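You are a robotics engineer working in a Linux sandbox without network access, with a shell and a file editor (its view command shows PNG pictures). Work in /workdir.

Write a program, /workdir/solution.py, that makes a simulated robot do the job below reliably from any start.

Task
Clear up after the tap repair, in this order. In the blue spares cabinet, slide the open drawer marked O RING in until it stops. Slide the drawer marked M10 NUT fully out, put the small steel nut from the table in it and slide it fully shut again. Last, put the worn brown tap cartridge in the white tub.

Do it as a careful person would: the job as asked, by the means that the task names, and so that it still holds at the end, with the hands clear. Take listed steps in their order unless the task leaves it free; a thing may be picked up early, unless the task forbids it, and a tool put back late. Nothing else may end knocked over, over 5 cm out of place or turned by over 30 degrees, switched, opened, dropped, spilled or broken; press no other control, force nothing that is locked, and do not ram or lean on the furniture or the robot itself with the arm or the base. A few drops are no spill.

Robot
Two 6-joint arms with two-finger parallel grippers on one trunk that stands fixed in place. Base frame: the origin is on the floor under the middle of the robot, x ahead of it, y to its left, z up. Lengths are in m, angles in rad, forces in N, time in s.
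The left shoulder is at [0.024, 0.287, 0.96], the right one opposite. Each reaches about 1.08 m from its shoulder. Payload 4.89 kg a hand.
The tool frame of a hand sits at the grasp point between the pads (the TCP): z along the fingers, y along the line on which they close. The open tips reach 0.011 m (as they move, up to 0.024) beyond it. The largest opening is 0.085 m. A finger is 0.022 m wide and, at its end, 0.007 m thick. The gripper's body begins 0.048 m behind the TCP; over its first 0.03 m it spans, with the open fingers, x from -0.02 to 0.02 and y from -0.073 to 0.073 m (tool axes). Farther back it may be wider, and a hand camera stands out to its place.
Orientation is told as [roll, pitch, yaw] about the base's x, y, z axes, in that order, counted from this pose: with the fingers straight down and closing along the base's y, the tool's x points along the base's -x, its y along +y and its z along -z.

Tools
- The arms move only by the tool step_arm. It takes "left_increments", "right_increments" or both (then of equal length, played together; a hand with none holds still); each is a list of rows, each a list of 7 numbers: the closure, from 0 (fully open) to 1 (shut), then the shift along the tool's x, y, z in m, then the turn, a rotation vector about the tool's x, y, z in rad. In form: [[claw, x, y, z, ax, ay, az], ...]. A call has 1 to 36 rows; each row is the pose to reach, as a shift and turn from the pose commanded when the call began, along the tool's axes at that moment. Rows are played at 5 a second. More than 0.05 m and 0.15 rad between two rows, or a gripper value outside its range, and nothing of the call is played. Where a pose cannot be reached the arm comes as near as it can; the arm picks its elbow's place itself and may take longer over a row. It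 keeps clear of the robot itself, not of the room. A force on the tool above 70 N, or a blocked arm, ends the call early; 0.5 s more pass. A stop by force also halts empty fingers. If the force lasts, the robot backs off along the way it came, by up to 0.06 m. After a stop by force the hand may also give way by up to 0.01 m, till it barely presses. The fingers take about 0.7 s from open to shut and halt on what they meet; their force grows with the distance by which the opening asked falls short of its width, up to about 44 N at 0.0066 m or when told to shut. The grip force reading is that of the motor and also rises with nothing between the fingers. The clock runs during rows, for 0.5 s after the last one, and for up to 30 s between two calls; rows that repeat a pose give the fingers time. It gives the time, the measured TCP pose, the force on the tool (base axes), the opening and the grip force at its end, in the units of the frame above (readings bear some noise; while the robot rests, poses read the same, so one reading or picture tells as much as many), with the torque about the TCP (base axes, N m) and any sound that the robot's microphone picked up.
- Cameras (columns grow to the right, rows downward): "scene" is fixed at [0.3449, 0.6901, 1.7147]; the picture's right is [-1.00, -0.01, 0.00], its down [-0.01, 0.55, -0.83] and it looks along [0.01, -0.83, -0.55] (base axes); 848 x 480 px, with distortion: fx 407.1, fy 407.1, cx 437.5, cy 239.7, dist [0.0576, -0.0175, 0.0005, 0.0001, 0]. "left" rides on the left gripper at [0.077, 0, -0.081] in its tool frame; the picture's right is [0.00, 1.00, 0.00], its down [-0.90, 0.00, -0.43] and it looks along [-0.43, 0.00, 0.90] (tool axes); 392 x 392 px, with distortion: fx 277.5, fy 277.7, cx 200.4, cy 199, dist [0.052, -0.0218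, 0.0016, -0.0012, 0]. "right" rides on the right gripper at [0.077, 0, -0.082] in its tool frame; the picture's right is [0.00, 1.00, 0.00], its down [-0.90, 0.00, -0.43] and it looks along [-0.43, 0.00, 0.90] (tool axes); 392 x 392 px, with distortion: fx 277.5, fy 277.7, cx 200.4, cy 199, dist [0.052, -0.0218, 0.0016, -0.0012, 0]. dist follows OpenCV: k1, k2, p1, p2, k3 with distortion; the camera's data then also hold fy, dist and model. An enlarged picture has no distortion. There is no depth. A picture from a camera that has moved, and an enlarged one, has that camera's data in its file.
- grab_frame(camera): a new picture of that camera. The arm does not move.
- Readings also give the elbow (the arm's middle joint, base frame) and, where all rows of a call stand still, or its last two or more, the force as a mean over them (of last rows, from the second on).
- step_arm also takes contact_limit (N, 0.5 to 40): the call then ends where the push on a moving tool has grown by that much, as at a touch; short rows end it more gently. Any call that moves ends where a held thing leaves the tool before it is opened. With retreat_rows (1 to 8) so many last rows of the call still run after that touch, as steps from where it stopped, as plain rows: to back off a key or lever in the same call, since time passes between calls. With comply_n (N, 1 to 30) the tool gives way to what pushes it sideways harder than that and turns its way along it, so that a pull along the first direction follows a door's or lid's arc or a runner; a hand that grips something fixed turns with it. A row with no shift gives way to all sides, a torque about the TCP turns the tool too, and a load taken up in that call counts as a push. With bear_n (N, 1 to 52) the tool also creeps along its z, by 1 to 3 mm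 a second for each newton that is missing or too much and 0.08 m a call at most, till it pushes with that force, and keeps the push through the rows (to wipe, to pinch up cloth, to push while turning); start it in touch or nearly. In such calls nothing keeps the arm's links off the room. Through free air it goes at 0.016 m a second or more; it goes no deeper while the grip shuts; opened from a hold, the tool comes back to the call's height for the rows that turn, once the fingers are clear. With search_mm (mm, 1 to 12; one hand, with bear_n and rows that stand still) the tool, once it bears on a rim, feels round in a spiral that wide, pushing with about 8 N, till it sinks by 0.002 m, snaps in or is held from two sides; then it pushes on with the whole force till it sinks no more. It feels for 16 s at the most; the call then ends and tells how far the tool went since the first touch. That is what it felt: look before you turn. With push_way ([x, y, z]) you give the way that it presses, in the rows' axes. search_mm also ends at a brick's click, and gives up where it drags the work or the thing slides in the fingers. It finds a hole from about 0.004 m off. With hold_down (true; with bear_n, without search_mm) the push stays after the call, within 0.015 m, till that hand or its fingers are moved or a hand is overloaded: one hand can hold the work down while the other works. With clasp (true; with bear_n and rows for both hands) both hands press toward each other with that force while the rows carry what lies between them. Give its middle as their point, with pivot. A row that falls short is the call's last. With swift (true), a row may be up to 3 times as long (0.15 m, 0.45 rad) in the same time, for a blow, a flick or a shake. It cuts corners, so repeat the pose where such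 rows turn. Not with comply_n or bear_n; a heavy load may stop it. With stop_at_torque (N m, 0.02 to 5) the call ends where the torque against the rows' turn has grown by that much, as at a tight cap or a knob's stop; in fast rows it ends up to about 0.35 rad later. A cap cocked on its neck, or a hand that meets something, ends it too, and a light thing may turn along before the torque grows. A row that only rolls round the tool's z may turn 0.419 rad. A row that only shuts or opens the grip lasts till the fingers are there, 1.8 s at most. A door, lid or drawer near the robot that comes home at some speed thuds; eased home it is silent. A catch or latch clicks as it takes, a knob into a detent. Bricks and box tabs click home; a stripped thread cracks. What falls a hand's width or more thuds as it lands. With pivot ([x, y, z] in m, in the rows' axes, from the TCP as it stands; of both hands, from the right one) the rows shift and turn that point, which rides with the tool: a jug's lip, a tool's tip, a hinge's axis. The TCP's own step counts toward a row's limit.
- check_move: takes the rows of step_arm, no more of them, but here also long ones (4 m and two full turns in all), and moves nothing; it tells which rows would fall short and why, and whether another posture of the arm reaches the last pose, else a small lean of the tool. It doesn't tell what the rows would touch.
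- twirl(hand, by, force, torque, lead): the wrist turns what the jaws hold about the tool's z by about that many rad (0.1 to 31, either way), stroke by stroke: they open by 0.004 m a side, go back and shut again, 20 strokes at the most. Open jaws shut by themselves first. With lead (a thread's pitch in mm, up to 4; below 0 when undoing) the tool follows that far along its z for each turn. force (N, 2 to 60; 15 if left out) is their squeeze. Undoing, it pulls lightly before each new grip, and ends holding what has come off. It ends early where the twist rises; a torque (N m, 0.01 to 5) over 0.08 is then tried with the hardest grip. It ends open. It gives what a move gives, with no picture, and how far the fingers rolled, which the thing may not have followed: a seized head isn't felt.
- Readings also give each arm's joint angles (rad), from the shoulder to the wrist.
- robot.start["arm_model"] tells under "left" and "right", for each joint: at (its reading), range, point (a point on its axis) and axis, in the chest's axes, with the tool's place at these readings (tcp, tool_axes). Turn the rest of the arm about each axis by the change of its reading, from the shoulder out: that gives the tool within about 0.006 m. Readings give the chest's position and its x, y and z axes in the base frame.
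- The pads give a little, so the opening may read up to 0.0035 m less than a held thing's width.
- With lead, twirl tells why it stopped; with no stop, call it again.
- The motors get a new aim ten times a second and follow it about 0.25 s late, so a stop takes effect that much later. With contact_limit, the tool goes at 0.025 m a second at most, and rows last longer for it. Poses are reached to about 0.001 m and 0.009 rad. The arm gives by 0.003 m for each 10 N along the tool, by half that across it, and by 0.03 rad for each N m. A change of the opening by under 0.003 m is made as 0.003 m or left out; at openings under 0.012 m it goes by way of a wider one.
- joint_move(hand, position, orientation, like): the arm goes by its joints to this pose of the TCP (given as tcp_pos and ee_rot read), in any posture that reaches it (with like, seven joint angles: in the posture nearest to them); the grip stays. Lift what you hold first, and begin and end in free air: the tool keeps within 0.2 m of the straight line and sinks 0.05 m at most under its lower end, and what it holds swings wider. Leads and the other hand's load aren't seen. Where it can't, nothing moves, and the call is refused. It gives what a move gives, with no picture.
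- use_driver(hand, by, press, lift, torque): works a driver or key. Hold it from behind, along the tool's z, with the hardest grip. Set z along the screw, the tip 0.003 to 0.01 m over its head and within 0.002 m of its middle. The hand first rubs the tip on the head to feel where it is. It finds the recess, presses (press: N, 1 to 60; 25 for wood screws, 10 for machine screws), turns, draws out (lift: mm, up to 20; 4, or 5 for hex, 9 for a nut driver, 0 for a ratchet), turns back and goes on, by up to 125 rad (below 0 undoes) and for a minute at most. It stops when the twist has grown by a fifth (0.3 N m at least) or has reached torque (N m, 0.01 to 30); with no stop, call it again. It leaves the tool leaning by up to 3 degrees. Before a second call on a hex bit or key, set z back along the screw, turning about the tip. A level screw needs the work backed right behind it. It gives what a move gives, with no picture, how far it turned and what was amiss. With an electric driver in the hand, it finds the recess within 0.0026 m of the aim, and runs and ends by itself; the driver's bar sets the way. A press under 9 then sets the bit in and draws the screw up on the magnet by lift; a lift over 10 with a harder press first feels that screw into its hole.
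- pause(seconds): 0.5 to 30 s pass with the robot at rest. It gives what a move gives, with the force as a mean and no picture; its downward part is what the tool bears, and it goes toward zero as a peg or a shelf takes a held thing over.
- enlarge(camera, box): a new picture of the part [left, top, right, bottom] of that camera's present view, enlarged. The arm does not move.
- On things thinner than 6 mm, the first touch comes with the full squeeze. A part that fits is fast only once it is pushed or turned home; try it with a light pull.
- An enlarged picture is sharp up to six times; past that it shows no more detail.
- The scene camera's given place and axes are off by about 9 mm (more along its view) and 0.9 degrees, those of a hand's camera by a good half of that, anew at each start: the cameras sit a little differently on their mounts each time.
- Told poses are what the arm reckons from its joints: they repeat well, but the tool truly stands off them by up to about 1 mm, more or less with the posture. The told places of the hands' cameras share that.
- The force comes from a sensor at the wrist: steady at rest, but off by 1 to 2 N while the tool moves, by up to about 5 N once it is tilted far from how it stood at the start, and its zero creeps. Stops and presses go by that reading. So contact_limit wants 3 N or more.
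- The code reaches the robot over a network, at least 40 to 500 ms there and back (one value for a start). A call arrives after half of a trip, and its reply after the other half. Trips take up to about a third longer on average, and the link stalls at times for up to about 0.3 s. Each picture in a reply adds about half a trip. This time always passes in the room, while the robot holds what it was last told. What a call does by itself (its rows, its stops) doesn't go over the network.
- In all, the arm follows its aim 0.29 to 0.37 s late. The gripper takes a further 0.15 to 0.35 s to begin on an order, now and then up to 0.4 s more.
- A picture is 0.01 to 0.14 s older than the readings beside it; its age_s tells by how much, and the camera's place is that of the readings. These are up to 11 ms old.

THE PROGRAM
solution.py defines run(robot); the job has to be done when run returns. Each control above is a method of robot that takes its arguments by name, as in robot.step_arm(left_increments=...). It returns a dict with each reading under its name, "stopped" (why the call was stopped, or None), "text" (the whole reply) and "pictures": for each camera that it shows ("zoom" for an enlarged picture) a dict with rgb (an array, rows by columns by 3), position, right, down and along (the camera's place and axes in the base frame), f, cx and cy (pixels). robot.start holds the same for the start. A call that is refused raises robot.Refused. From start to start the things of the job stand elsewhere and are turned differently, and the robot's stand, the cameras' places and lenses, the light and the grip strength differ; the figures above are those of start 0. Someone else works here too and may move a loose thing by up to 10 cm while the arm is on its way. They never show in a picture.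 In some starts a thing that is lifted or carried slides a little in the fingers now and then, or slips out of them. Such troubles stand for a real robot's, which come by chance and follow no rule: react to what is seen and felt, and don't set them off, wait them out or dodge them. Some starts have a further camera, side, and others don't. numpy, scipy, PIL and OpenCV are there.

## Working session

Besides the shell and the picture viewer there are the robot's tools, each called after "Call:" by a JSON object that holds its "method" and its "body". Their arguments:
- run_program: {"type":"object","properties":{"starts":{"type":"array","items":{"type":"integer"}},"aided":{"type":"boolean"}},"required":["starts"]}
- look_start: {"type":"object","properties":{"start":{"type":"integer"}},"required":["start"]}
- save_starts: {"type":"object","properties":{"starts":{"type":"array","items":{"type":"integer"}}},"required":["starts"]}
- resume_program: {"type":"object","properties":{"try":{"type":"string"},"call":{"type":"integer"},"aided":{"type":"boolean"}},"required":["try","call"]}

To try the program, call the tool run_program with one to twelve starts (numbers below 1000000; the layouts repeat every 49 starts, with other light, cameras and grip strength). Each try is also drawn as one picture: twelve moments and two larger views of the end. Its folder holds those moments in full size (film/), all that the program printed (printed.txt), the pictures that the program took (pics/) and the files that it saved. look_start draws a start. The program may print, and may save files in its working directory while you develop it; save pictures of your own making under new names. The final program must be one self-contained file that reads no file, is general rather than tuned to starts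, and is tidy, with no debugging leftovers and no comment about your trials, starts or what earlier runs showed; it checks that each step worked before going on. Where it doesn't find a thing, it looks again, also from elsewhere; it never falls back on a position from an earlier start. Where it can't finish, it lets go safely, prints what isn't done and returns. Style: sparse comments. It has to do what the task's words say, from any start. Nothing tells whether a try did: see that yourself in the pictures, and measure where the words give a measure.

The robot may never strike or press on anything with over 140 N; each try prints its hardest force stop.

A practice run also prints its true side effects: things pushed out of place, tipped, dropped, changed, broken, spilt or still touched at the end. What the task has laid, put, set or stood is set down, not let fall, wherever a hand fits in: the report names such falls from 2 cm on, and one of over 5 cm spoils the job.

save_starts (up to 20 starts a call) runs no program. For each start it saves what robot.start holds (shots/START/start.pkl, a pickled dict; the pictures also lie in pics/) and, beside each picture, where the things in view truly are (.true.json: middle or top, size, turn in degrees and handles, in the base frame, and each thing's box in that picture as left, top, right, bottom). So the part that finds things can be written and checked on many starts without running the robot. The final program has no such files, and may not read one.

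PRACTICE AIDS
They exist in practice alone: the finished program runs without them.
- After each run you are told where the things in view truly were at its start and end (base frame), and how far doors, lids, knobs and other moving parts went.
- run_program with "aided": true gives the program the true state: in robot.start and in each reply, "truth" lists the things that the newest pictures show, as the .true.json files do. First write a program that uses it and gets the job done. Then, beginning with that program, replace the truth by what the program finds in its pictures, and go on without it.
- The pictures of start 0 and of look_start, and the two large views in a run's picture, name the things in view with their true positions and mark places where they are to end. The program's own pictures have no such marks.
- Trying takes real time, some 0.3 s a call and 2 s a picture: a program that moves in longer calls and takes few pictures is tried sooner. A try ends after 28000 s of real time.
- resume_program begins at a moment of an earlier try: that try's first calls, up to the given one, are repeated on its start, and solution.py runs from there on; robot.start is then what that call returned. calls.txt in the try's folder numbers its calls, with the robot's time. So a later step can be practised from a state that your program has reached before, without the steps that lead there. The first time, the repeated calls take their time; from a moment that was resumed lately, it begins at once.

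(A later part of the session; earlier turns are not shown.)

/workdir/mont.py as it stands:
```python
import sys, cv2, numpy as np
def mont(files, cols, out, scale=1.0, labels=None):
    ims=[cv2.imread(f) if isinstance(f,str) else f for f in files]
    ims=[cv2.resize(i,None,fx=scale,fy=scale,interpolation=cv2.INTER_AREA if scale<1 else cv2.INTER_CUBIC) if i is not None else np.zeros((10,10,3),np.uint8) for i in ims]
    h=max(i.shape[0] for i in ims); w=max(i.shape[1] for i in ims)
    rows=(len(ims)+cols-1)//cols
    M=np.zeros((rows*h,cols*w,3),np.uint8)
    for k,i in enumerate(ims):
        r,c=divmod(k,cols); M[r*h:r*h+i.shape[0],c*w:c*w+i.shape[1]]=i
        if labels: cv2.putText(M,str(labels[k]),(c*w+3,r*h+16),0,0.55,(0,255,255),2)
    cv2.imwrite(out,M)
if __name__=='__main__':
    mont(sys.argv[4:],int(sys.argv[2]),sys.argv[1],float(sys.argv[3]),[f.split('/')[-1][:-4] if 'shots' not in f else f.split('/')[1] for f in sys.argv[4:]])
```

View /workdir/v/a.png

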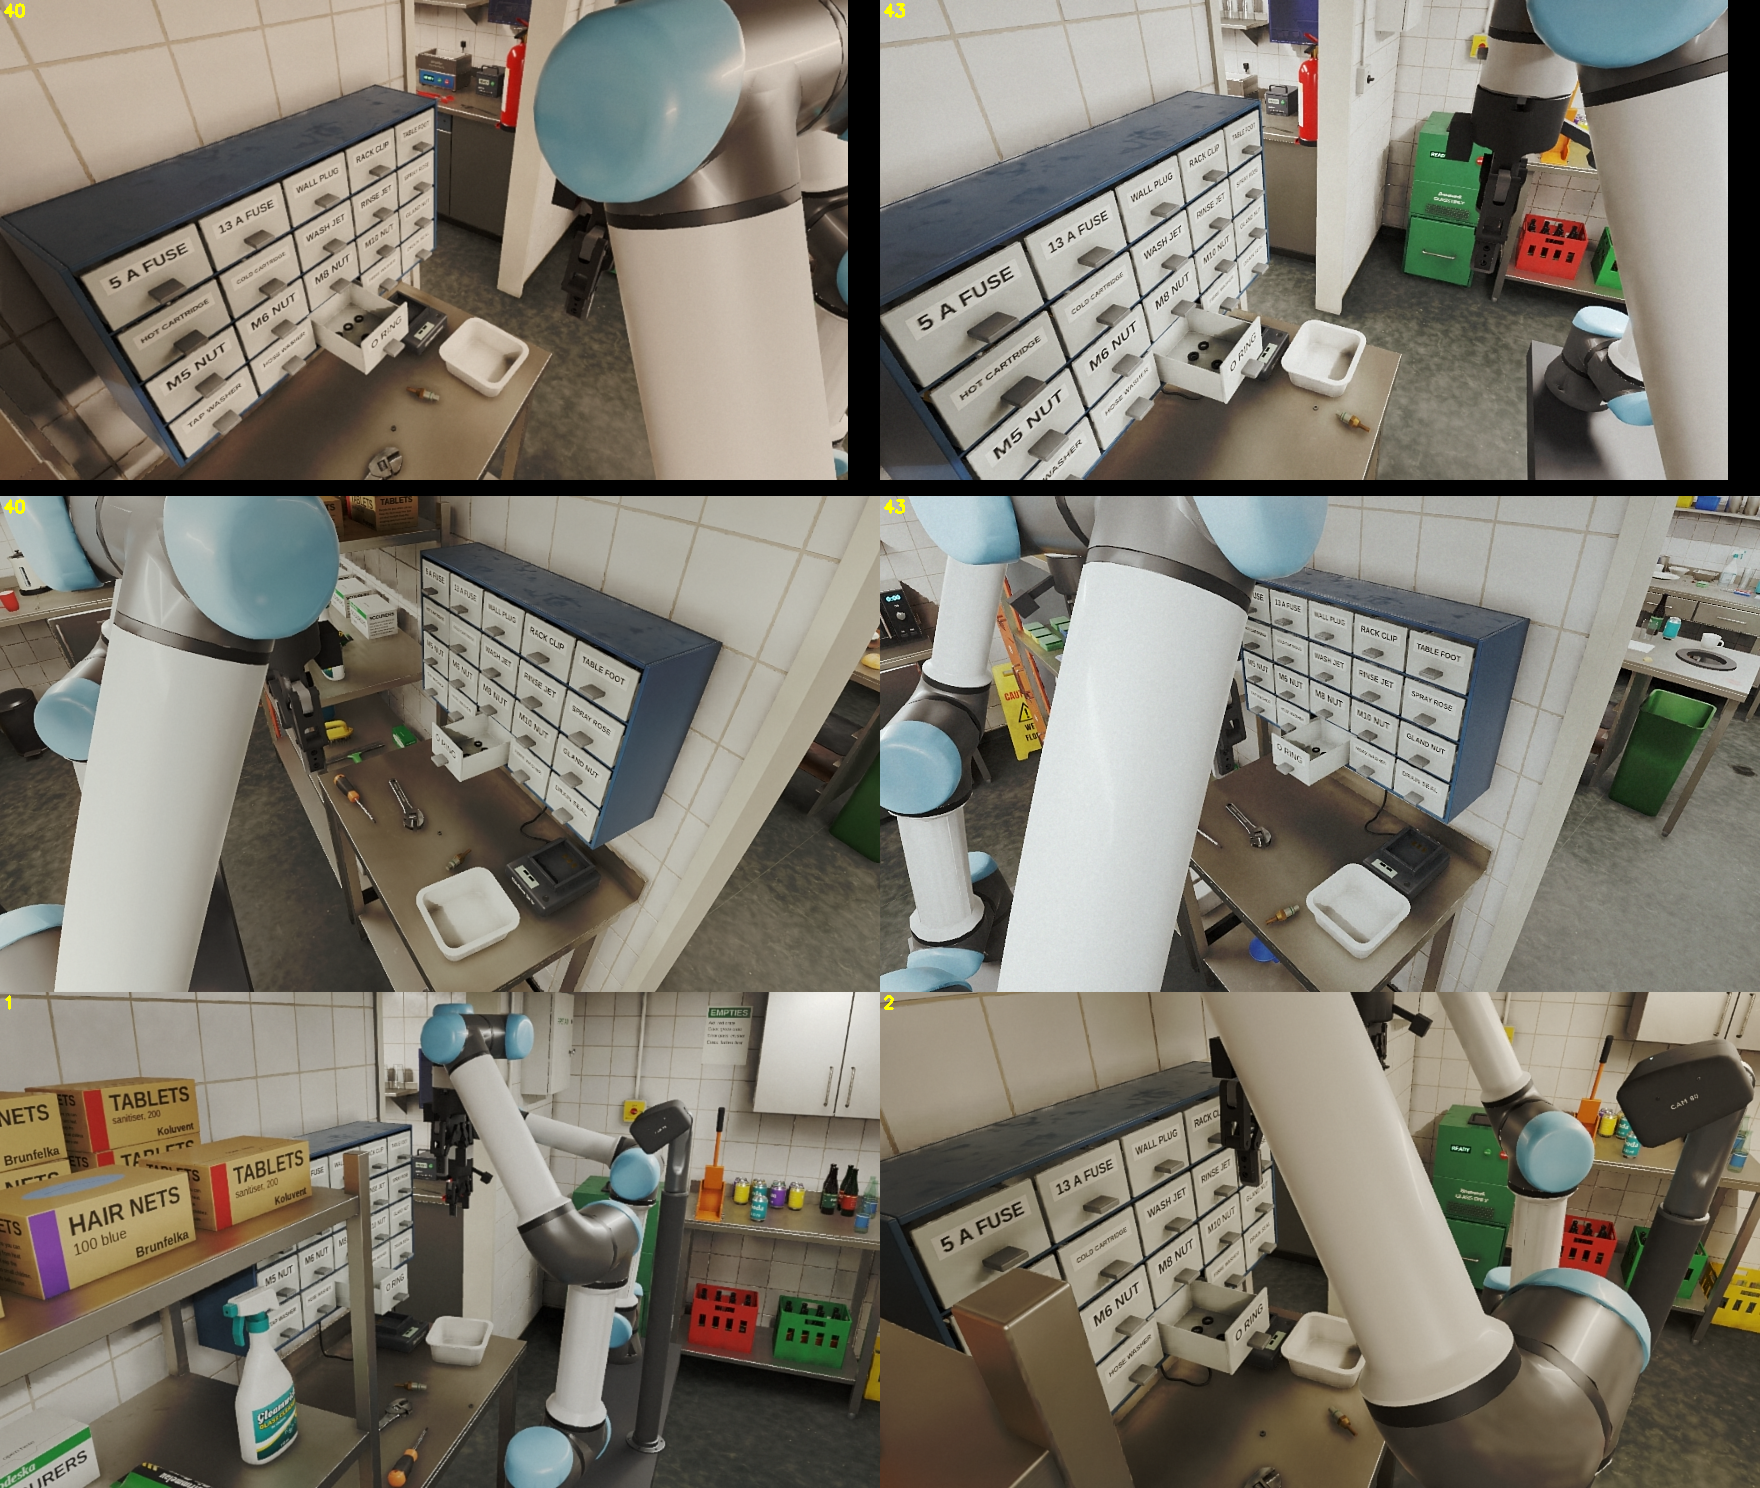

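View /workdir/v/b.png

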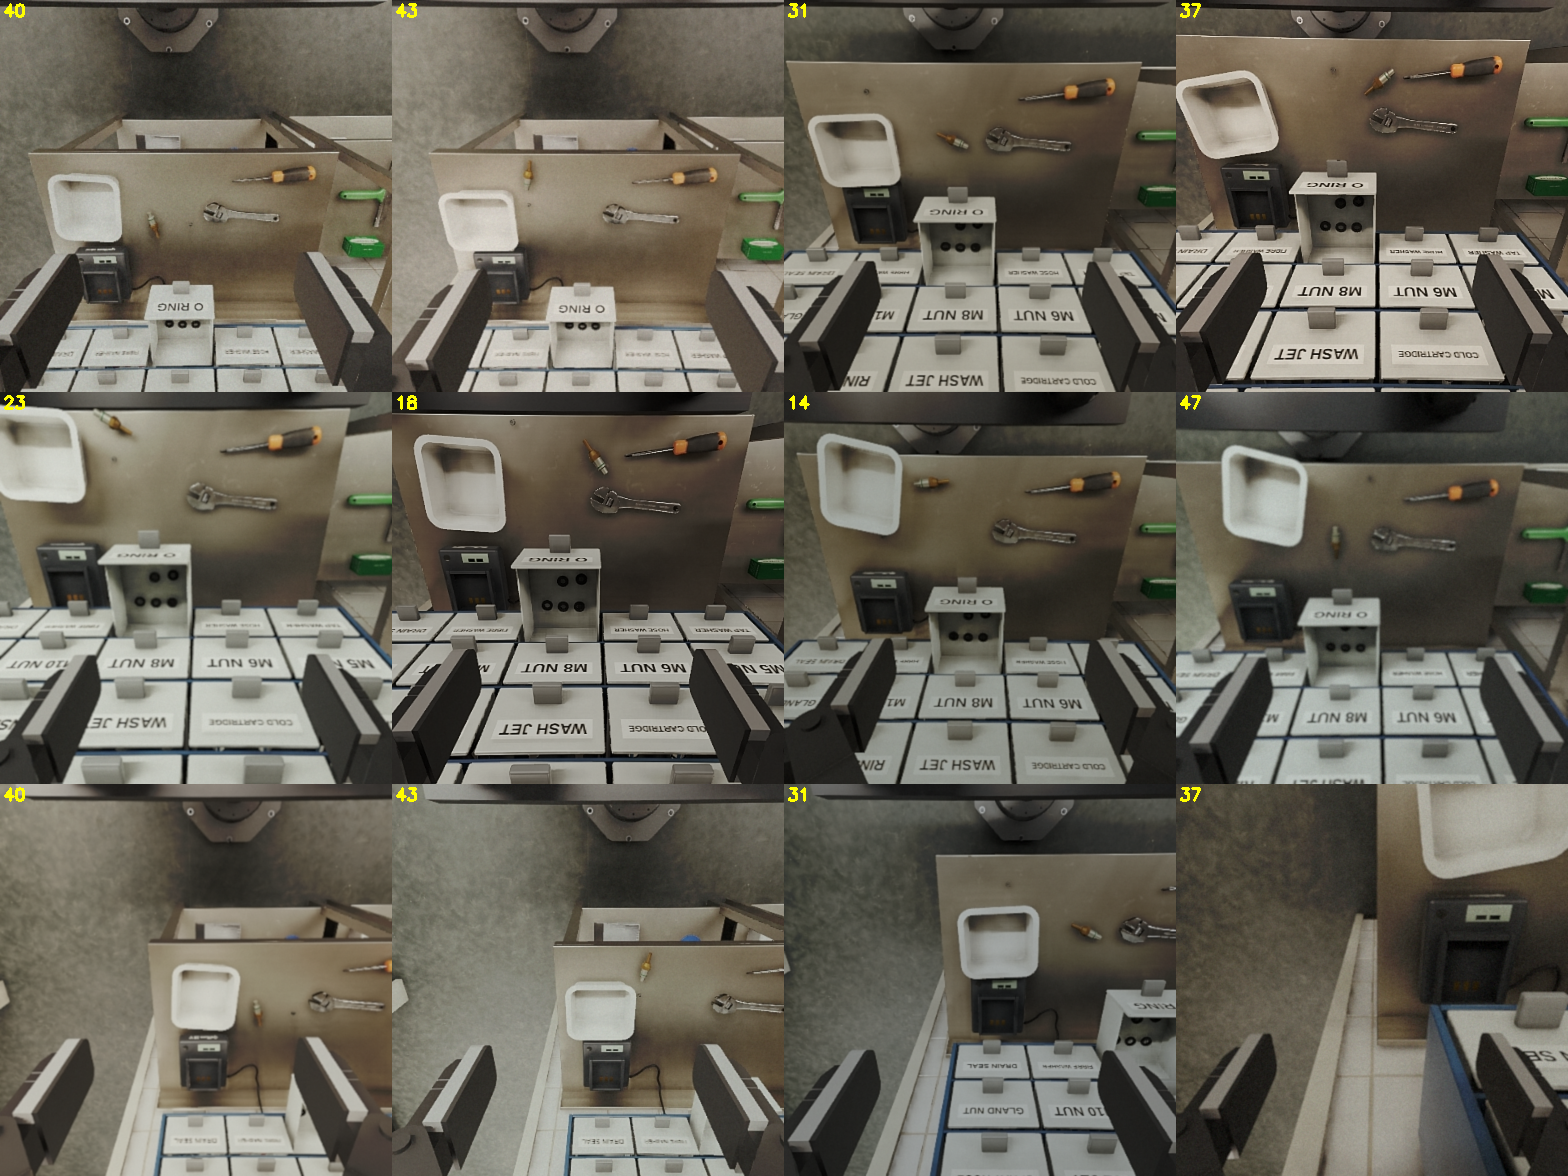

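```bash
cd /workdir; cat > solution.py <<'E'
import numpy as np, pickle
from scipy.spatial.transform import Rotation as Rot
R0=np.diag([-1.,1,-1])
def pose(r,s): return np.array(r[s+'_tcp_pos']), Rot.from_euler('xyz',r[s+'_ee_rot']).as_matrix()@R0
def ori(pitch=0,yaw=0,roll=0):
    return Rot.from_euler('z',yaw,degrees=True).as_matrix()@Rot.from_euler('y',-pitch,degrees=True).as_matrix()@R0@Rot.from_euler('z',roll,degrees=True).as_matrix()
LOG=[]
def run(robot):
    st={'r':robot.start,'c':0.0}
    def show(tag,r):
        print('==',tag); print(r['text']); LOG.append((tag,{k:v for k,v in r.items()}))
    def move(s,p,R,step=0.03,claw=None,tag='',**kw):
        if claw is not None: st['c']=claw
        p0,Rc=pose(st['r'],s)
        d=Rc.T@(np.array(p)-p0); w=Rot.from_matrix(Rc.T@R).as_rotvec()
        n=int(max(1,np.ceil(np.linalg.norm(d)/step),np.ceil(np.linalg.norm(w)/0.12)))
        rows=[[st['c'] if s=='left' else 0,*(d*k/n),*(w*k/n)] for k in range(1,n+1)]
        rows=[[float(x) for x in r] for r in rows]
        st['r']=robot.step_arm(**{s+'_increments':rows},**kw); show(tag,st['r']); return st['r']
    T={t['name']:t for t in robot.start['truth']}
    o=np.array(T['O ring drawer']['handles'][0]); m=np.array(T['M10 nut drawer']['handles'][0])
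    print(robot.check_move(left_increments=[[0,0,0,0.2,0,0,0],[0,-1.0,0,0.2,0,0,0]]))
    move('right',[0.33,-0.40,1.3],ori(),tag='park')
    move('left',[0.30,0.10,1.28],ori(60),tag='look')
    r=robot.enlarge(camera='left',box=[100,100,300,300]); show('zoom',r)
    move('left',o+[-0.06,0,0],ori(55),claw=0.3,tag='pre')
    r=robot.enlarge(camera='left',box=[130,130,270,270]); show('zoom',r)
    move('left',o+[-0.003,0,0],ori(55),step=0.01,tag='in',contact_limit=8)
    move('left',o+[-0.003,0,0],ori(55),claw=1,tag='grip')
    move('left',o+[0.13,0,0],ori(55),step=0.005,tag='push',contact_limit=12)
    p,R=pose(st['r'],'left')
    move('left',p,R,claw=0.3,tag='open')
    move('left',p+[-0.06,0,0],ori(55),tag='back')
    move('left',m+[-0.06,0,0],ori(55),tag='pre')
    r=robot.enlarge(camera='left',box=[130,130,270,270]); show('zoom',r)
    move('left',m+[-0.003,0,0],ori(55),step=0.01,tag='in',contact_limit=8)
    move('left',m+[-0.003,0,0],ori(55),claw=1,tag='grip')
    move('left',m+[-0.135,0,0],ori(55),step=0.005,tag='pull',contact_limit=12,comply_n=5)
    p,R=pose(st['r'],'left')
    move('left',p,R,claw=0.3,tag='open')
    move('left',p+[-0.06,0,0],ori(55),tag='back')
    move('left',p+[-0.06,0,0.12],ori(30),tag='up')
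    move('left',p+[0.05,0,0.13],ori(5),tag='over',claw=0)
    r=robot.enlarge(camera='left',box=[80,80,320,320]); show('zoom',r)
    move('left',p+[-0.1,0.05,0.13],ori(0),tag='back')
    move('left',[0.33,0.12,1.10],ori(0),tag='down')
    move('left',[0.33,0.12,1.08],ori(-20),tag='down')
    n=np.array(T['steel nut']['centre'])
    move('left',n+[0,0,0.09],ori(0),tag='nut')
    r=robot.enlarge(camera='left',box=[130,80,270,220]); show('zoom',r)
    pickle.dump(LOG,open('log.pkl','wb'))
E
```

```text
(no output)
```

Call:
{"method": "run_program", "body": {"starts": [0], "aided": true}}

```text
start 0: the program ran to its end; ended at 48 s after 26 calls; force stops 0; side effects: none; picture: runs/005_start0/film.png
truly, at the start (base frame, m): O ring drawer middle [0.499, 0.15, 1.133], slid to 0.12 (shut 0.0, open 0.12); M10 nut drawer middle [0.619, 0.02, 1.224], slid to 0.0 (shut 0.0, open 0.12); steel nut middle [0.3, 0.164, 0.882], turned 166.0 degrees; worn tap cartridge middle [0.367, 0.086, 0.891], turned -77.0 degrees; food tub middle [0.309, -0.097, 0.912], turned -176.0 degrees; gland nut drawer middle [0.619, -0.11, 1.224], slid to 0.0 (shut 0.0, open 0.12); spray rose drawer middle [0.619, -0.11, 1.315], slid to 0.0 (shut 0.0, open 0.12); drain seal drawer middle [0.619, -0.11, 1.133], slid to 0.0 (shut 0.0, open 0.12); table foot drawer middle [0.619, -0.11, 1.406], slid to 0.0 (shut 0.0, open 0.12); wall plug drawer middle [0.619, 0.15, 1.406], slid to 0.0 (shut 0.0, open 0.12); 13 A fuse drawer middle [0.619, 0.28, 1.406], slid to 0.0 (shut 0.0, open 0.12); rinse jet drawer middle [0.619, 0.02, 1.315], slid to 0.0 (shut 0.0, open 0.12); fibre washer drawer middle [0.619, 0.02, 1.133], slid to 0.0 (shut 0.0, open 0.12); wash jet drawer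 middle [0.619, 0.15, 1.315], slid to 0.0 (shut 0.0, open 0.12); cold cartridge drawer middle [0.619, 0.28, 1.315], slid to 0.0 (shut 0.0, open 0.12); rack clip drawer middle [0.619, 0.02, 1.406], slid to 0.0 (shut 0.0, open 0.12)
truly, at the end (base frame, m): O ring drawer middle [0.619, 0.15, 1.133], slid to -0.0 (shut 0.0, open 0.12); M10 nut drawer middle [0.5, 0.02, 1.224], slid to 0.1193 (shut 0.0, open 0.12); steel nut middle [0.3, 0.164, 0.882], turned 166.0 degrees; worn tap cartridge middle [0.367, 0.086, 0.891], turned -77.0 degrees; food tub middle [0.309, -0.097, 0.912], turned -176.0 degrees; adjustable spanner middle [0.4, 0.3, 0.888], turned -96.0 degrees; cross screwdriver middle [0.29, 0.37, 0.895], turned -82.0 degrees; O ring seal middle [0.612, 0.181, 1.114], turned -144.0 degrees; O ring seal middle [0.616, 0.15, 1.114], turned -141.0 degrees; hose washer drawer middle [0.619, 0.28, 1.133], slid to 0.0 (shut 0.0, open 0.12); M10 nut middle [0.545, -0.007, 1.207], turned -120.0 degrees; fibre washer drawer middle [0.619, 0.02, 1.133], slid to 0.0 (shut 0.0, open 0.12); battery charger cord middle [0.667, 0.055, 0.901]; battery charger middle [0.585, -0.09, 0.91], turned -90.0 degrees; O ring seal middle [0.662, 0.12, 1.114], turned -121.0 degrees; O ring seal middle [0.665, 0.177, 1.114], turned -8.0 degrees
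truly, parts that move: O ring drawer slides from 0 (shut) to 120 (open) mm: 120 at the start, -0 to 120 on the way, -0 at the end; M10 nut drawer slides from 0 (shut) to 120 (open) mm: 0 at the start, 0 to 119.5 on the way, 119.3 at the end; gland nut drawer slides from 0 (shut) to 120 (open) mm: 0 at the start, 0 to 0 on the way, 0 at the end; spray rose drawer slides from 0 (shut) to 120 (open) mm: 0 at the start, 0 to 0 on the way, 0 at the end; drain seal drawer slides from 0 (shut) to 120 (open) mm: 0 at the start, 0 to 0 on the way, 0 at the end; table foot drawer slides from 0 (shut) to 120 (open) mm: 0 at the start, 0 to 0 on the way, 0 at the end; wall plug drawer slides from 0 (shut) to 120 (open) mm: 0 at the start, 0 to 0 on the way, 0 at the end; 13 A fuse drawer slides from 0 (shut) to 120 (open) mm: 0 at the start, 0 to 0 on the way, 0 at the end
69]
chest position: [-0.0, 0.0001, 0.96]
chest axes: [[1.0, 0.0, 0.0], [0.0, 1.0, 0.0], [0.0, 0.0, 1.0]]
== down
t: 44.8
left_tcp_pos: [0.3287, 0.1206, 1.0999]
left_ee_rot: [-0.003, 0.005, 0.002]
left_wrist_force: [0.0, -0.5, -0.1]
left_torque: [0.08, 0.0, 0.0]
left_finger_gap: 0.0853
left_grip_force: 0.0
left_joint angles: [0.497, -0.265, 0.0, 1.906, 1.637, 1.566, 0.499]
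left_elbow: [-0.0411, 0.4669, 1.3699]
right_tcp_pos: [0.3301, -0.3997, 1.2998]
right_ee_rot: [0.0, 0.0, 0.0]
right_wrist_force: [0.0, 1.0, 0.8]
right_torque: [-0.14, -0.01, 0.01]
right_finger_gap: 0.0853
right_grip_force: 0.1
right_joint angles: [-0.443, -0.485, 0.0, 1.503, 1.018, 1.571, -0.443]
right_elbow: [-0.116, -0.329, 1.3359]
left joints allow a turn about the tool's z of: [3.491, -2.443]
chest position: [-0.0001, 0.0002, 0.96]
chest axes: [[1.0, 0.0, 0.0001], [0.0, 1.0, -0.0001], [-0.0001, 0.0001, 1.0]]
== down
t: 46.2
left_tcp_pos: [0.3302, 0.1195, 1.0806]
left_ee_rot: [0.003, 0.347, 0.0]
left_wrist_force: [-0.5, -0.9, -1.0]
left_torque: [0.11, -0.01, -0.04]
left_finger_gap: 0.0853
left_grip_force: 0.1
left_joint angles: [0.414, -0.096, 0.0, 1.777, 1.361, 1.436, 0.393]
left_elbow: [0.02, 0.43, 1.383]
right_tcp_pos: [0.3303, -0.3998, 1.2998]
right_ee_rot: [0.0, 0.0, 0.0]
right_wrist_force: [0.1, -0.2, -0.1]
right_torque: [0.03, 0.01, -0.01]
right_finger_gap: 0.0853
right_grip_force: 0.0
right_joint angles: [-0.443, -0.485, 0.0, 1.503, 1.018, 1.571, -0.443]
right_elbow: [-0.116, -0.329, 1.3359]
left joints allow a turn about the tool's z of: [3.316, -2.618]
chest position: [-0.0, 0.0001, 0.96]
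chest axes: [[1.0, 0.0, 0.0], [0.0, 1.0, 0.0], [0.0, 0.0, 1.0]]
== nut
t: 47.9
left_tcp_pos: [0.2991, 0.1643, 0.9717]
left_ee_rot: [-0.002, 0.004, 0.0]
left_wrist_force: [0.2, 0.2, -0.4]
left_torque: [-0.03, 0.03, 0.0]
left_finger_gap: 0.0853
left_grip_force: 0.0
left_joint angles: [0.424, -0.333, 0.0, 2.29, 1.953, 1.567, 0.424]
left_elbow: [-0.0701, 0.4708, 1.3618]
right_tcp_pos: [0.3302, -0.3996, 1.2998]
right_ee_rot: [0.002, 0.0, 0.0]
right_wrist_force: [-0.9, 0.1, -0.2]
right_torque: [0.0, -0.13, -0.01]
right_finger_gap: 0.0853
right_grip_force: 0.2
right_joint angles: [-0.443, -0.485, 0.0, 1.503, 1.018, 1.571, -0.443]
right_elbow: [-0.116, -0.329, 1.3359]
left joints allow a turn about the tool's z of: [3.491, -2.618]
chest position: [-0.0001, 0.0002, 0.96]
chest axes: [[1.0, 0.0001, 0.0001], [-0.0001, 1.0, 0.0], [-0.0001, 0.0, 1.0]]
== zoom
2.81 times; it has an f, cx and cy of its own
```

```bash
cd /workdir; ls runs/005_start0 runs/005_start0/pics | tr '\n' ' '; cat runs/005_start0/calls.txt | cut -c1-200; grep -v -E '^(right_|chest|left_elbow|left joints)' runs/005_start0/printed.txt | cut -c1-900 | head -150
```

```text
runs/005_start0: calls.txt film film.png log.pkl pics printed.txt solution.py  runs/005_start0/pics: 000_left.json 000_left.png 000_right.json 000_right.png 000_scene.json 000_scene.png 005_zoom.json 005_zoom.png 007_zoom.json 007_zoom.png 016_zoom.json 016_zoom.png 027_zoom.json 027_zoom.png 033_zoom.json 033_zoom.png 1 0.1 s check_move
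2 2.5 s step_arm
3 5.1 s step_arm
4 5.2 s enlarge
5 7.2 s step_arm
6 7.3 s enlarge
7 10.4 s step_arm
8 12.0 s step_arm
9 17.8 s step_arm
10 19.6 s step_arm
11 20.8 s step_arm
12 22.7 s step_arm
13 22.8 s enlarge
14 25.9 s step_arm
15 27.7 s step_arm
16 33.7 s step_arm
17 35.6 s step_arm
18 36.8 s step_arm
19 38.6 s step_arm
20 40.1 s step_arm
21 40.2 s enlarge
22 42.3 s step_arm
23 44.8 s step_arm
24 46.2 s step_arm
25 47.9 s step_arm
26 48.0 s enlarge
{'stopped': None, 'text': 'left hand would fall short: row 2 (row 2: joint 3 at its end (1 is at the shoulder); short by 0.581 m and 0.0 rad; no clear posture reaches the last pose from here)', 'left hand would fall short': 'row 2 (row 2: joint 3 at its end (1 is at the shoulder); short by 0.581 m and 0.0 rad; no clear posture reaches the last pose from here)', 'truth': [{'name': 'O ring drawer', 'centre': [0.499, 0.15, 1.133], 'handles': [[0.423, 0.15, 1.133]], 'moves': 'slides', 'axis': [-1.0, 0.0, 0.0], 'now': 0.12, 'shut_open': [0.0, 0.12]}, {'name': 'M10 nut drawer', 'centre': [0.619, 0.02, 1.224], 'handles': [[0.543, 0.02, 1.224]], 'moves': 'slides', 'axis': [-1.0, 0.0, 0.0], 'now': 0.0, 'shut_open': [0.0, 0.12]}, {'name': 'steel nut', 'centre': [0.3, 0.164, 0.882], 'size': [0.012, 0.012, 0.005], 'yaw': 166.0, 'tilt': 0, 'foot_top_z': [0.88, 0.885]}, {'name': 'worn tap cartridge', 
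== park
t: 2.5
left_tcp_pos: [0.3263, 0.2102, 1.4714]
left_ee_rot: [0.0, 0.002, -0.002]
left_wrist_force: [0.0, 0.2, 0.1]
left_torque: [-0.03, -0.01, -0.01]
left_finger_gap: 0.0853
left_grip_force: 0.1
left_joint angles: [0.26, -0.005, 0.0, 0.581, 0.576, 1.571, 0.26]
right joints allow a turn about the tool's z of: [3.491, -2.618]
== look
t: 5.1
left_tcp_pos: [0.3004, 0.0999, 1.2798]
left_ee_rot: [0.004, -1.045, 0.0]
left_wrist_force: [-2.0, 1.6, 5.8]
left_torque: [-0.08, 0.61, -0.18]
left_finger_gap: 0.0853
left_grip_force: 0.1
left_joint angles: [1.047, -0.422, 0.0, 2.023, 2.307, 2.421, 0.719]
== zoom
1.97 times; it has an f, cx and cy of its own
== pre
t: 7.2
left_tcp_pos: [0.3635, 0.1499, 1.1331]
left_ee_rot: [0.0, -0.965, -0.003]
left_wrist_force: [-1.3, 1.5, 5.6]
left_torque: [-0.1, 0.59, -0.15]
left_finger_gap: 0.0592
left_grip_force: 0.2
left_joint angles: [0.719, -0.421, 0.0, 2.386, 2.794, 2.142, 0.461]
== zoom
2.81 times; it has an f, cx and cy of its own
== in
t: 10.4
left_tcp_pos: [0.4194, 0.1502, 1.1331]
left_ee_rot: [0.002, -0.955, -0.002]
left_wrist_force: [-2.9, 1.7, 5.7]
left_torque: [-0.11, 0.48, -0.16]
left_finger_gap: 0.0592
left_grip_force: 0.3
left_joint angles: [0.59, -0.325, 0.0, 2.332, 2.875, 2.042, 0.368]
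== grip
t: 12.0
left_tcp_pos: [0.4204, 0.1499, 1.1327]
left_ee_rot: [0.003, -0.963, -0.002]
left_wrist_force: [-2.6, 0.6, 6.0]
left_torque: [0.01, 0.63, 0.61]
left_finger_gap: 0.032
left_grip_force: 43.4
left_joint angles: [0.592, -0.318, 0.0, 2.335, 2.89, 2.047, 0.367]
== push
t: 17.8
left_tcp_pos: [0.5346, 0.15, 1.1323]
left_ee_rot: [0.004, -0.962, -0.003]
left_wrist_force: [-7.2, 2.9, 4.8]
left_torque: [-0.2, 0.51, -0.08]
left_finger_gap: 0.032
left_grip_force: 43.8
left_joint angles: [0.421, -0.096, 0.0, 2.176, 2.998, 1.911, 0.248]
heard: thud
stopped in row 26 (left hand): the force on the tool changed by as much as was asked; the commanded pose now lies on the row's line, as far along as the tool got
== open
t: 19.6
left_tcp_pos: [0.5346, 0.15, 1.1323]
left_ee_rot: [0.002, -0.962, -0.003]
left_wrist_force: [-1.7, 1.2, 4.9]
left_mean force: [-2.09, 1.28, 4.65]
left_torque: [-0.07, 0.46, -0.13]
left_finger_gap: 0.0592
left_grip_force: 0.0
left_joint angles: [0.421, -0.096, 0.0, 2.178, 3.002, 1.913, 0.248]
== back
t: 20.8
left_tcp_pos: [0.4747, 0.1497, 1.1327]
left_ee_rot: [-0.012, -0.963, 0.009]
left_wrist_force: [-1.8, 2.3, 5.2]
left_torque: [-0.15, 0.49, -0.25]
left_finger_gap: 0.0592
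left_grip_force: 0.0
left_joint angles: [0.496, -0.215, 0.0, 2.271, 2.96, 1.967, 0.304]
== pre
t: 22.7
left_tcp_pos: [0.4842, 0.0202, 1.224]
left_ee_rot: [0.004, -0.953, -0.002]
left_wrist_force: [-1.8, 1.7, 5.3]
left_torque: [-0.11, 0.51, -0.18]
left_finger_gap: 0.0592
left_grip_force: 0.1
left_joint angles: [0.759, -0.026, 0.0, 1.834, 2.602, 2.168, 0.503]
== zoom
2.81 times; it has an f, cx and cy of its own
== in
t: 25.9
left_tcp_pos: [0.5384, 0.0202, 1.2244]
left_ee_rot: [0.004, -0.96, -0.003]
left_wrist_force: [-7.7, 3.5, 4.4]
left_torque: [-0.16, 0.56, -0.19]
left_finger_gap: 0.0595
left_grip_force: 1.4
left_joint angles: [0.682, 0.052, 0.0, 1.765, 2.655, 2.114, 0.435]
== grip
t: 27.7
left_tcp_pos: [0.5348, 0.0201, 1.2261]
left_ee_rot: [-0.007, -0.957, 0.002]
left_wrist_force: [-23.6, 3.8, 6.1]
left_torque: [0.29, 0.54, 0.29]
left_finger_gap: 0.032
left_grip_force: 26.5
left_joint angles: [0.682, 0.045, 0.0, 1.766, 2.648, 2.107, 0.438]
== pull
t: 33.7
left_tcp_pos: [0.4151, 0.0199, 1.2262]
left_ee_rot: [0.0, -0.949, 0.005]
left_wrist_force: [-0.1, 6.0, 8.4]
left_torque: [-0.34, 0.46, -0.49]
left_finger_gap: 0.032
left_grip_force: 43.4
left_joint angles: [0.88, -0.113, 0.0, 1.894, 2.505, 2.25, 0.618]
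== open
t: 35.6
left_tcp_pos: [0.4151, 0.0199, 1.2262]
left_ee_rot: [0.0, -0.949, 0.003]
left_wrist_force: [-0.9, 2.1, 5.1]
left_mean force: [-1.02, 1.99, 5.09]
left_torque: [-0.15, 0.54, -0.23]
left_finger_gap: 0.0592
left_grip_force: 0.0
left_joint angles: [0.88, -0.113, 0.0, 1.894, 2.505, 2.25, 0.616]
== back
t: 36.8
left_tcp_pos: [0.3548, 0.019, 1.2244]
left_ee_rot: [-0.002, -0.955, 0.003]
left_wrist_force: [-1.5, 2.3, 5.0]
left_torque: [-0.16, 0.49, -0.26]
left_finger_gap: 0.0592
left_grip_force: 0.0
left_joint angles: [1.002, -0.176, 0.0, 1.937, 2.41, 2.33, 0.738]
== up
t: 38.6
left_tcp_pos: [0.3547, 0.0206, 1.346]
left_ee_rot: [0.003, -0.525, -0.005]
left_wrist_force: [0.0, 1.1, 2.7]
left_torque: [-0.1, 0.19, -0.09]
left_finger_gap: 0.0592
left_grip_force: 0.0
left_joint angles: [0.848, -0.108, 0.0, 1.321, 1.578, 1.957, 0.773]
== over
t: 40.1
left_tcp_pos: [0.4649, 0.0196, 1.357]
```

View /workdir/runs/005_start0/film.png

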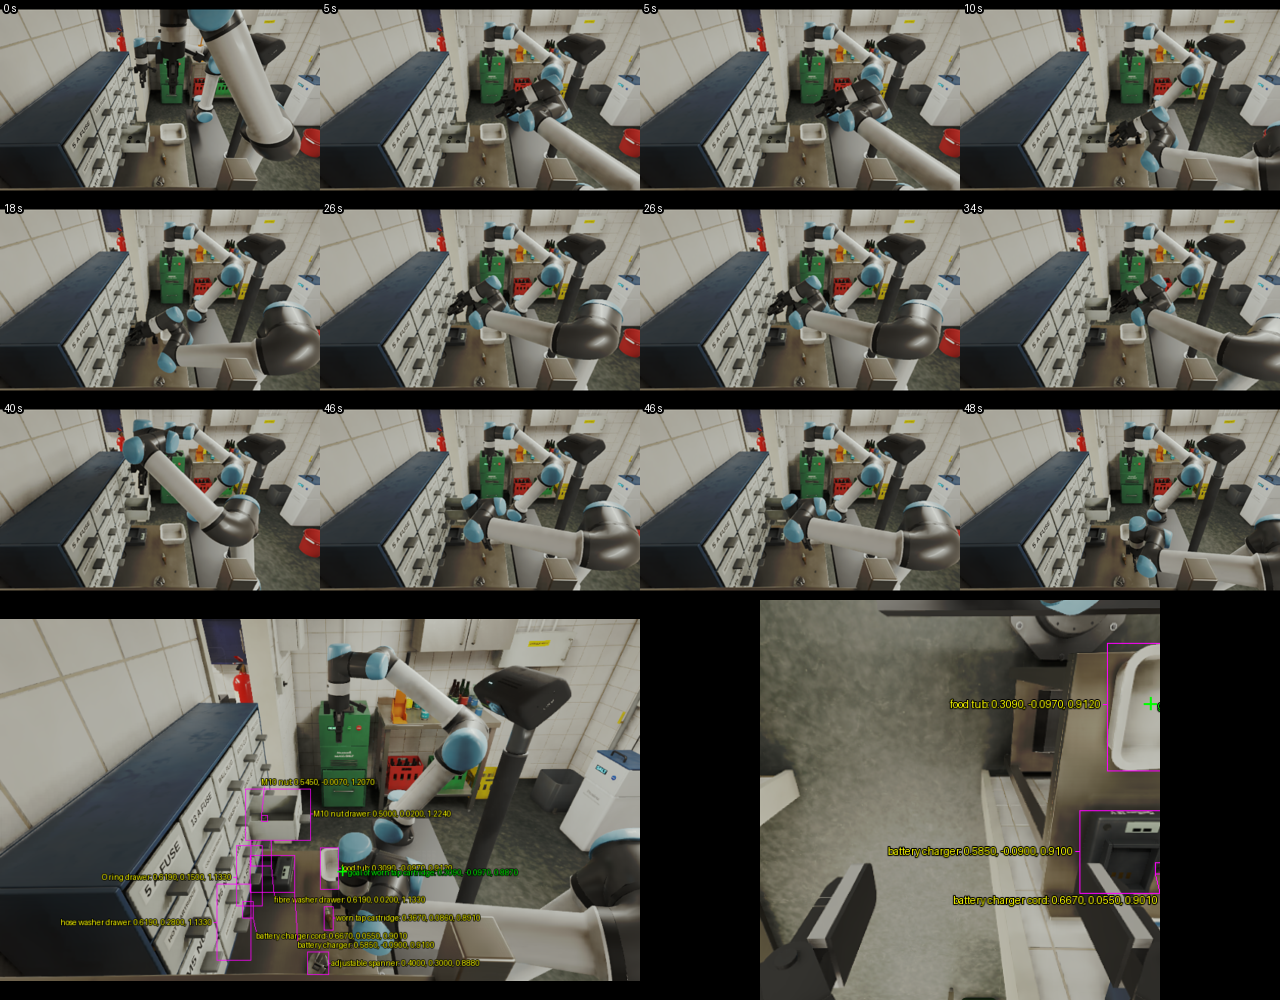

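```bash
cd /workdir; python3 mont.py v/a.png 3 1.4 runs/005_start0/pics/*zoom.png; cat runs/005_start0/pics/005_zoom.json; python3 -c "
import cv2;print(cv2.imread('runs/005_start0/pics/005_zoom.png').shape)"; ls runs/005_start0/film
```

```text
{"position": [0.1912, 0.0996, 1.2544], "right": [-0.0051, 1.0, 0.0032], "down": [0.0792, -0.0028, 0.9968], "along": [0.9968, 0.0054, -0.0792], "f": 547.4, "cx": 196.4, "cy": 194.3, "age_s": 0.127}(392, 392, 3)
00_0s.png
01_5s.png
02_5s.png
03_10s.png
04_18s.png
05_26s.png
06_26s.png
07_34s.png
08_40s.png
09_46s.png
10_46s.png
11_48s.png
```

View /workdir/v/a.png

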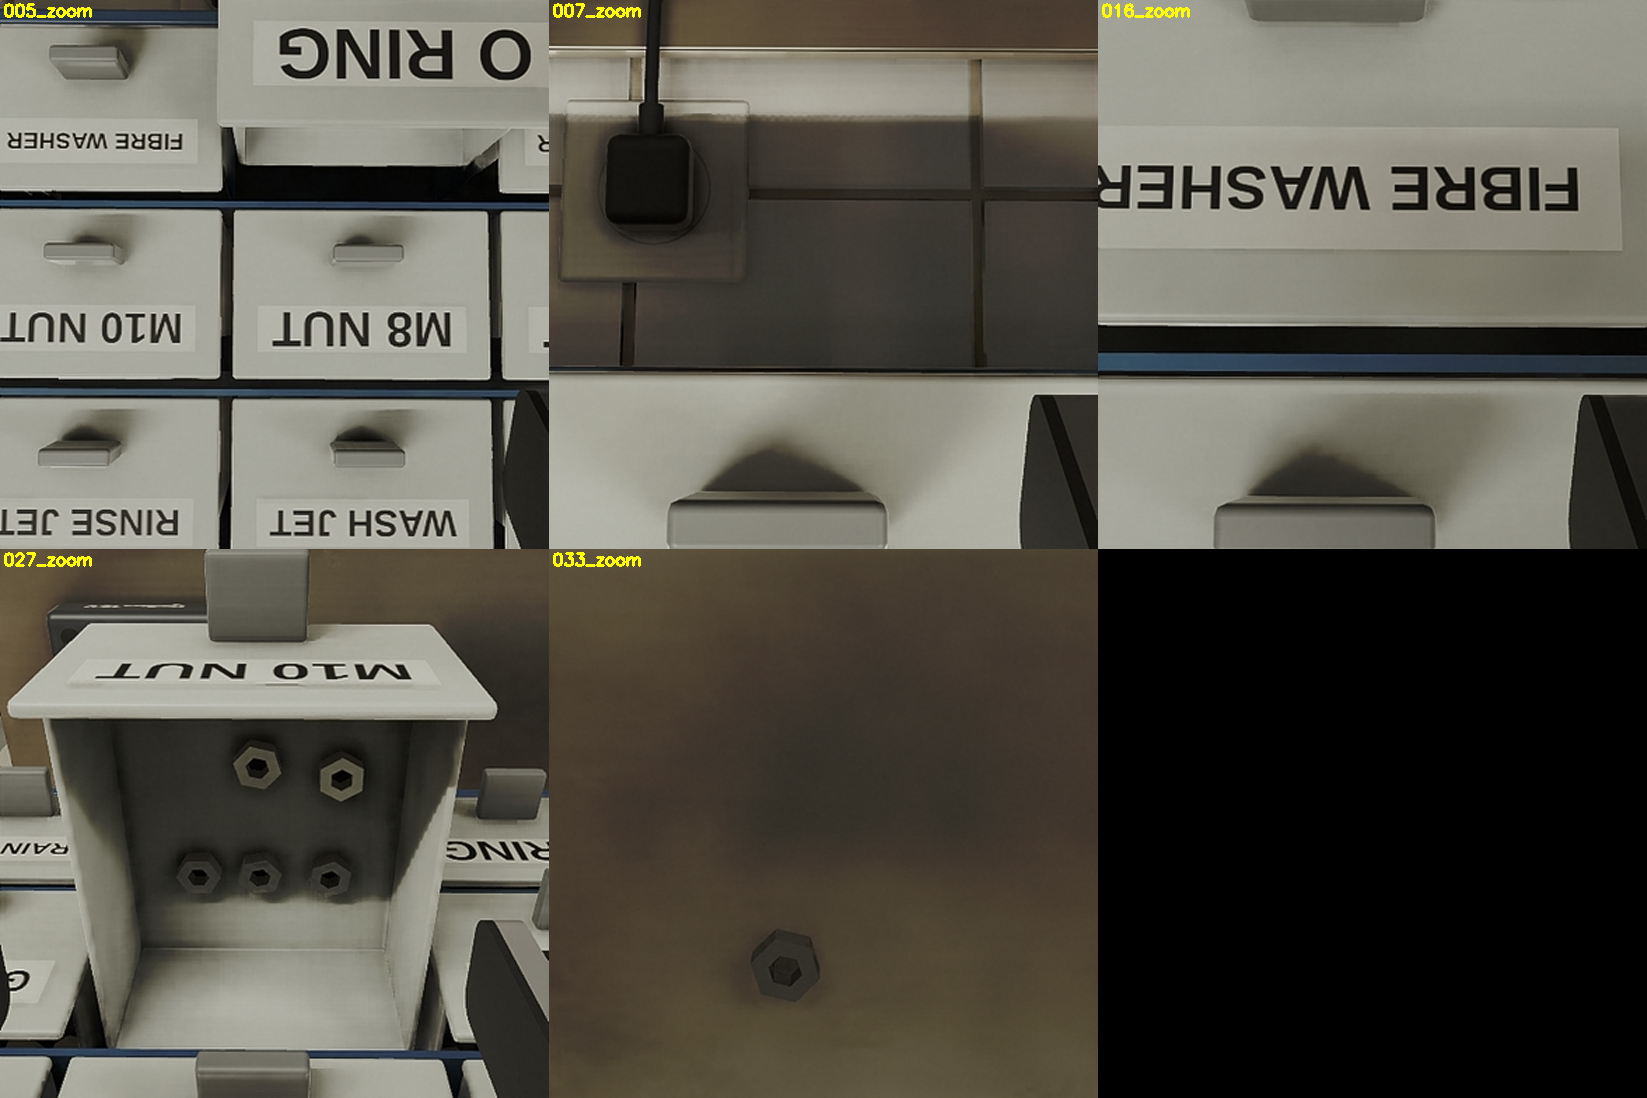

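```bash
cd /workdir; cat > util.py <<'E'
import numpy as np, cv2, json, pickle
def load(path):
    d=json.load(open(path[:-4]+'.json')); d={k:(np.array(v) if isinstance(v,list) else v) for k,v in d.items()}
    d['rgb']=cv2.imread(path)[:,:,::-1].copy(); return d
def ray(p,u,v):
    K=np.array([[p['f'],0,p['cx']],[0,p.get('fy',p['f']),p['cy']],[0,0,1]])
    n=cv2.undistortPoints(np.array([[[u,v]]],float),K,np.array(p.get('dist',np.zeros(5)),float))[0,0]
    return n[0]*p['right']+n[1]*p['down']+p['along']
def hit(p,u,v,ax,val):
    d=ray(p,u,v); return p['position']+d*(val-p['position'][ax])/d[ax]
def proj(p,X):
    R=np.array([p['right'],p['down'],p['along']]); c=(np.atleast_2d(X)-p['position'])@R.T
    K=np.array([[p['f'],0,p['cx']],[0,p.get('fy',p['f']),p['cy']],[0,0,1]])
    return cv2.projectPoints(c,np.zeros(3),np.zeros(3),K,np.array(p.get('dist',np.zeros(5)),float))[0][:,0]
E
python3 - <<'E'
from util import *
np.set_printoptions(precision=4,suppress=True)
p=load('runs/005_start0/pics/005_zoom.png'); s=1.4
for n,(u,v) in dict(m8_br=(233,211),m8_bl=(490,211),m8_tr=(232,378),m8_tl=(490,378),m10_bl=(219,210),wj_br=(231,399),wj_bl=(492,399),fw_bl=(218,26),fw_tl=(222,190),lab_a=(258,306),lab_b=(466,353)).items(): print(n,hit(p,u/s,v/s,0,0.558))
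for n,(u,v) in dict(h1=(332,251),h2=(403,262)).items(): print(n,hit(p,u/s,v/s,0,0.528))
p=load('runs/005_start0/pics/027_zoom.png'); print(p['position'])
for n,(u,v,ax,val) in dict(pl_top_a=(10,712,0,0.4387),pl_top_b=(496,712,0,0.4387),pl_bot_a=(88,625,0,0.4387),pl_bot_b=(432,625,0,0.4387),tab_a=(206,640,0,0.4387),tab_b=(308,640,0,0.4387),tab_tip=(206,549,2,1.228),
  floor_bk_a=(141,949,2,1.203),floor_bk_b=(385,949,2,1.203),floor_fr_a=(112,722,2,1.203),floor_fr_b=(411,722,2,1.203),nut1=(257,768,2,1.211),nut2=(341,779,2,1.211),nut3=(199,877,2,1.211),nut4=(260,877,2,1.211),nut5=(330,879,2,1.211),uph=(198,1053,2,1.319),uph2=(308,1053,2,1.319)).items(): print(n,hit(p,u/s,(v-549)/s,ax,val))
for z in (1.25,1.26,1.27,1.28):
    print(z,[hit(p,u/s,(v-549)/s,2,z) for u,v in ((44,719),(468,719),(101,1048),(420,1048))])
E
python3 -c "
import cv2
a=cv2.imread('/workdir/runs/005_start0/pics/027_zoom.png'); cv2.imwrite('/workdir/v/a.png',cv2.resize(a,None,fx=3,fy=3,interpolation=cv2.INTER_CUBIC))"
```

```text
m8_br [0.558  0.0814 1.1956]
m8_bl [0.558  0.2057 1.1959]
m8_tr [0.558  0.081  1.2757]
m8_tl [0.558  0.2037 1.2761]
m10_bl [0.558  0.0746 1.1951]
wj_br [0.558  0.0806 1.2855]
wj_bl [0.558  0.2044 1.286 ]
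fw_bl [0.558  0.0739 1.1036]
fw_tl [0.558  0.0761 1.1854]
lab_a [0.558  0.0934 1.2415]
lab_b [0.558  0.1925 1.2642]
h1 [0.528  0.1267 1.2184]
h2 [0.528  0.158  1.2234]
[0.3822 0.0196 1.4309]
pl_top_a [ 0.4387 -0.0462  1.2812]
pl_top_b [0.4387 0.0735 1.2815]
pl_bot_a [ 0.4387 -0.0496  1.1922]
pl_bot_b [0.4387 0.0763 1.193 ]
tab_a [ 0.4387 -0.0043  1.2135]
tab_b [0.4387 0.0302 1.2136]
tab_tip [ 0.4083 -0.0012  1.228 ]
floor_bk_a [ 0.5851 -0.0439  1.203 ]
floor_bk_b [0.585  0.0701 1.203 ]
floor_fr_a [ 0.4722 -0.0428  1.203 ]
floor_fr_b [0.4723 0.0704 1.203 ]
nut1 [0.4877 0.0121 1.211 ]
nut2 [0.4924 0.0442 1.211 ]
nut3 [ 0.5382 -0.0131  1.211 ]
nut4 [0.5382 0.0125 1.211 ]
nut5 [0.5393 0.042  1.211 ]
uph [ 0.517  -0.0007  1.319 ]
uph2 [0.5169 0.0276 1.319 ]
1.25 [array([ 0.4527, -0.0502,  1.25  ]), array([0.4528, 0.0768, 1.25  ]), array([ 0.597 , -0.0532,  1.25  ]), array([0.5969, 0.0787, 1.25  ])]
1.26 [array([ 0.4488, -0.0463,  1.26  ]), array([0.4489, 0.0737, 1.26  ]), array([ 0.5852, -0.0492,  1.26  ]), array([0.585 , 0.0755, 1.26  ])]
1.27 [array([ 0.4449, -0.0425,  1.27  ]), array([0.445 , 0.0705, 1.27  ]), array([ 0.5733, -0.0452,  1.27  ]), array([0.5732, 0.0722, 1.27  ])]
1.28 [array([ 0.441 , -0.0386,  1.28  ]), array([0.4411, 0.0673, 1.28  ]), array([ 0.5614, -0.0411,  1.28  ]), array([0.5613, 0.0689, 1.28  ])]
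```

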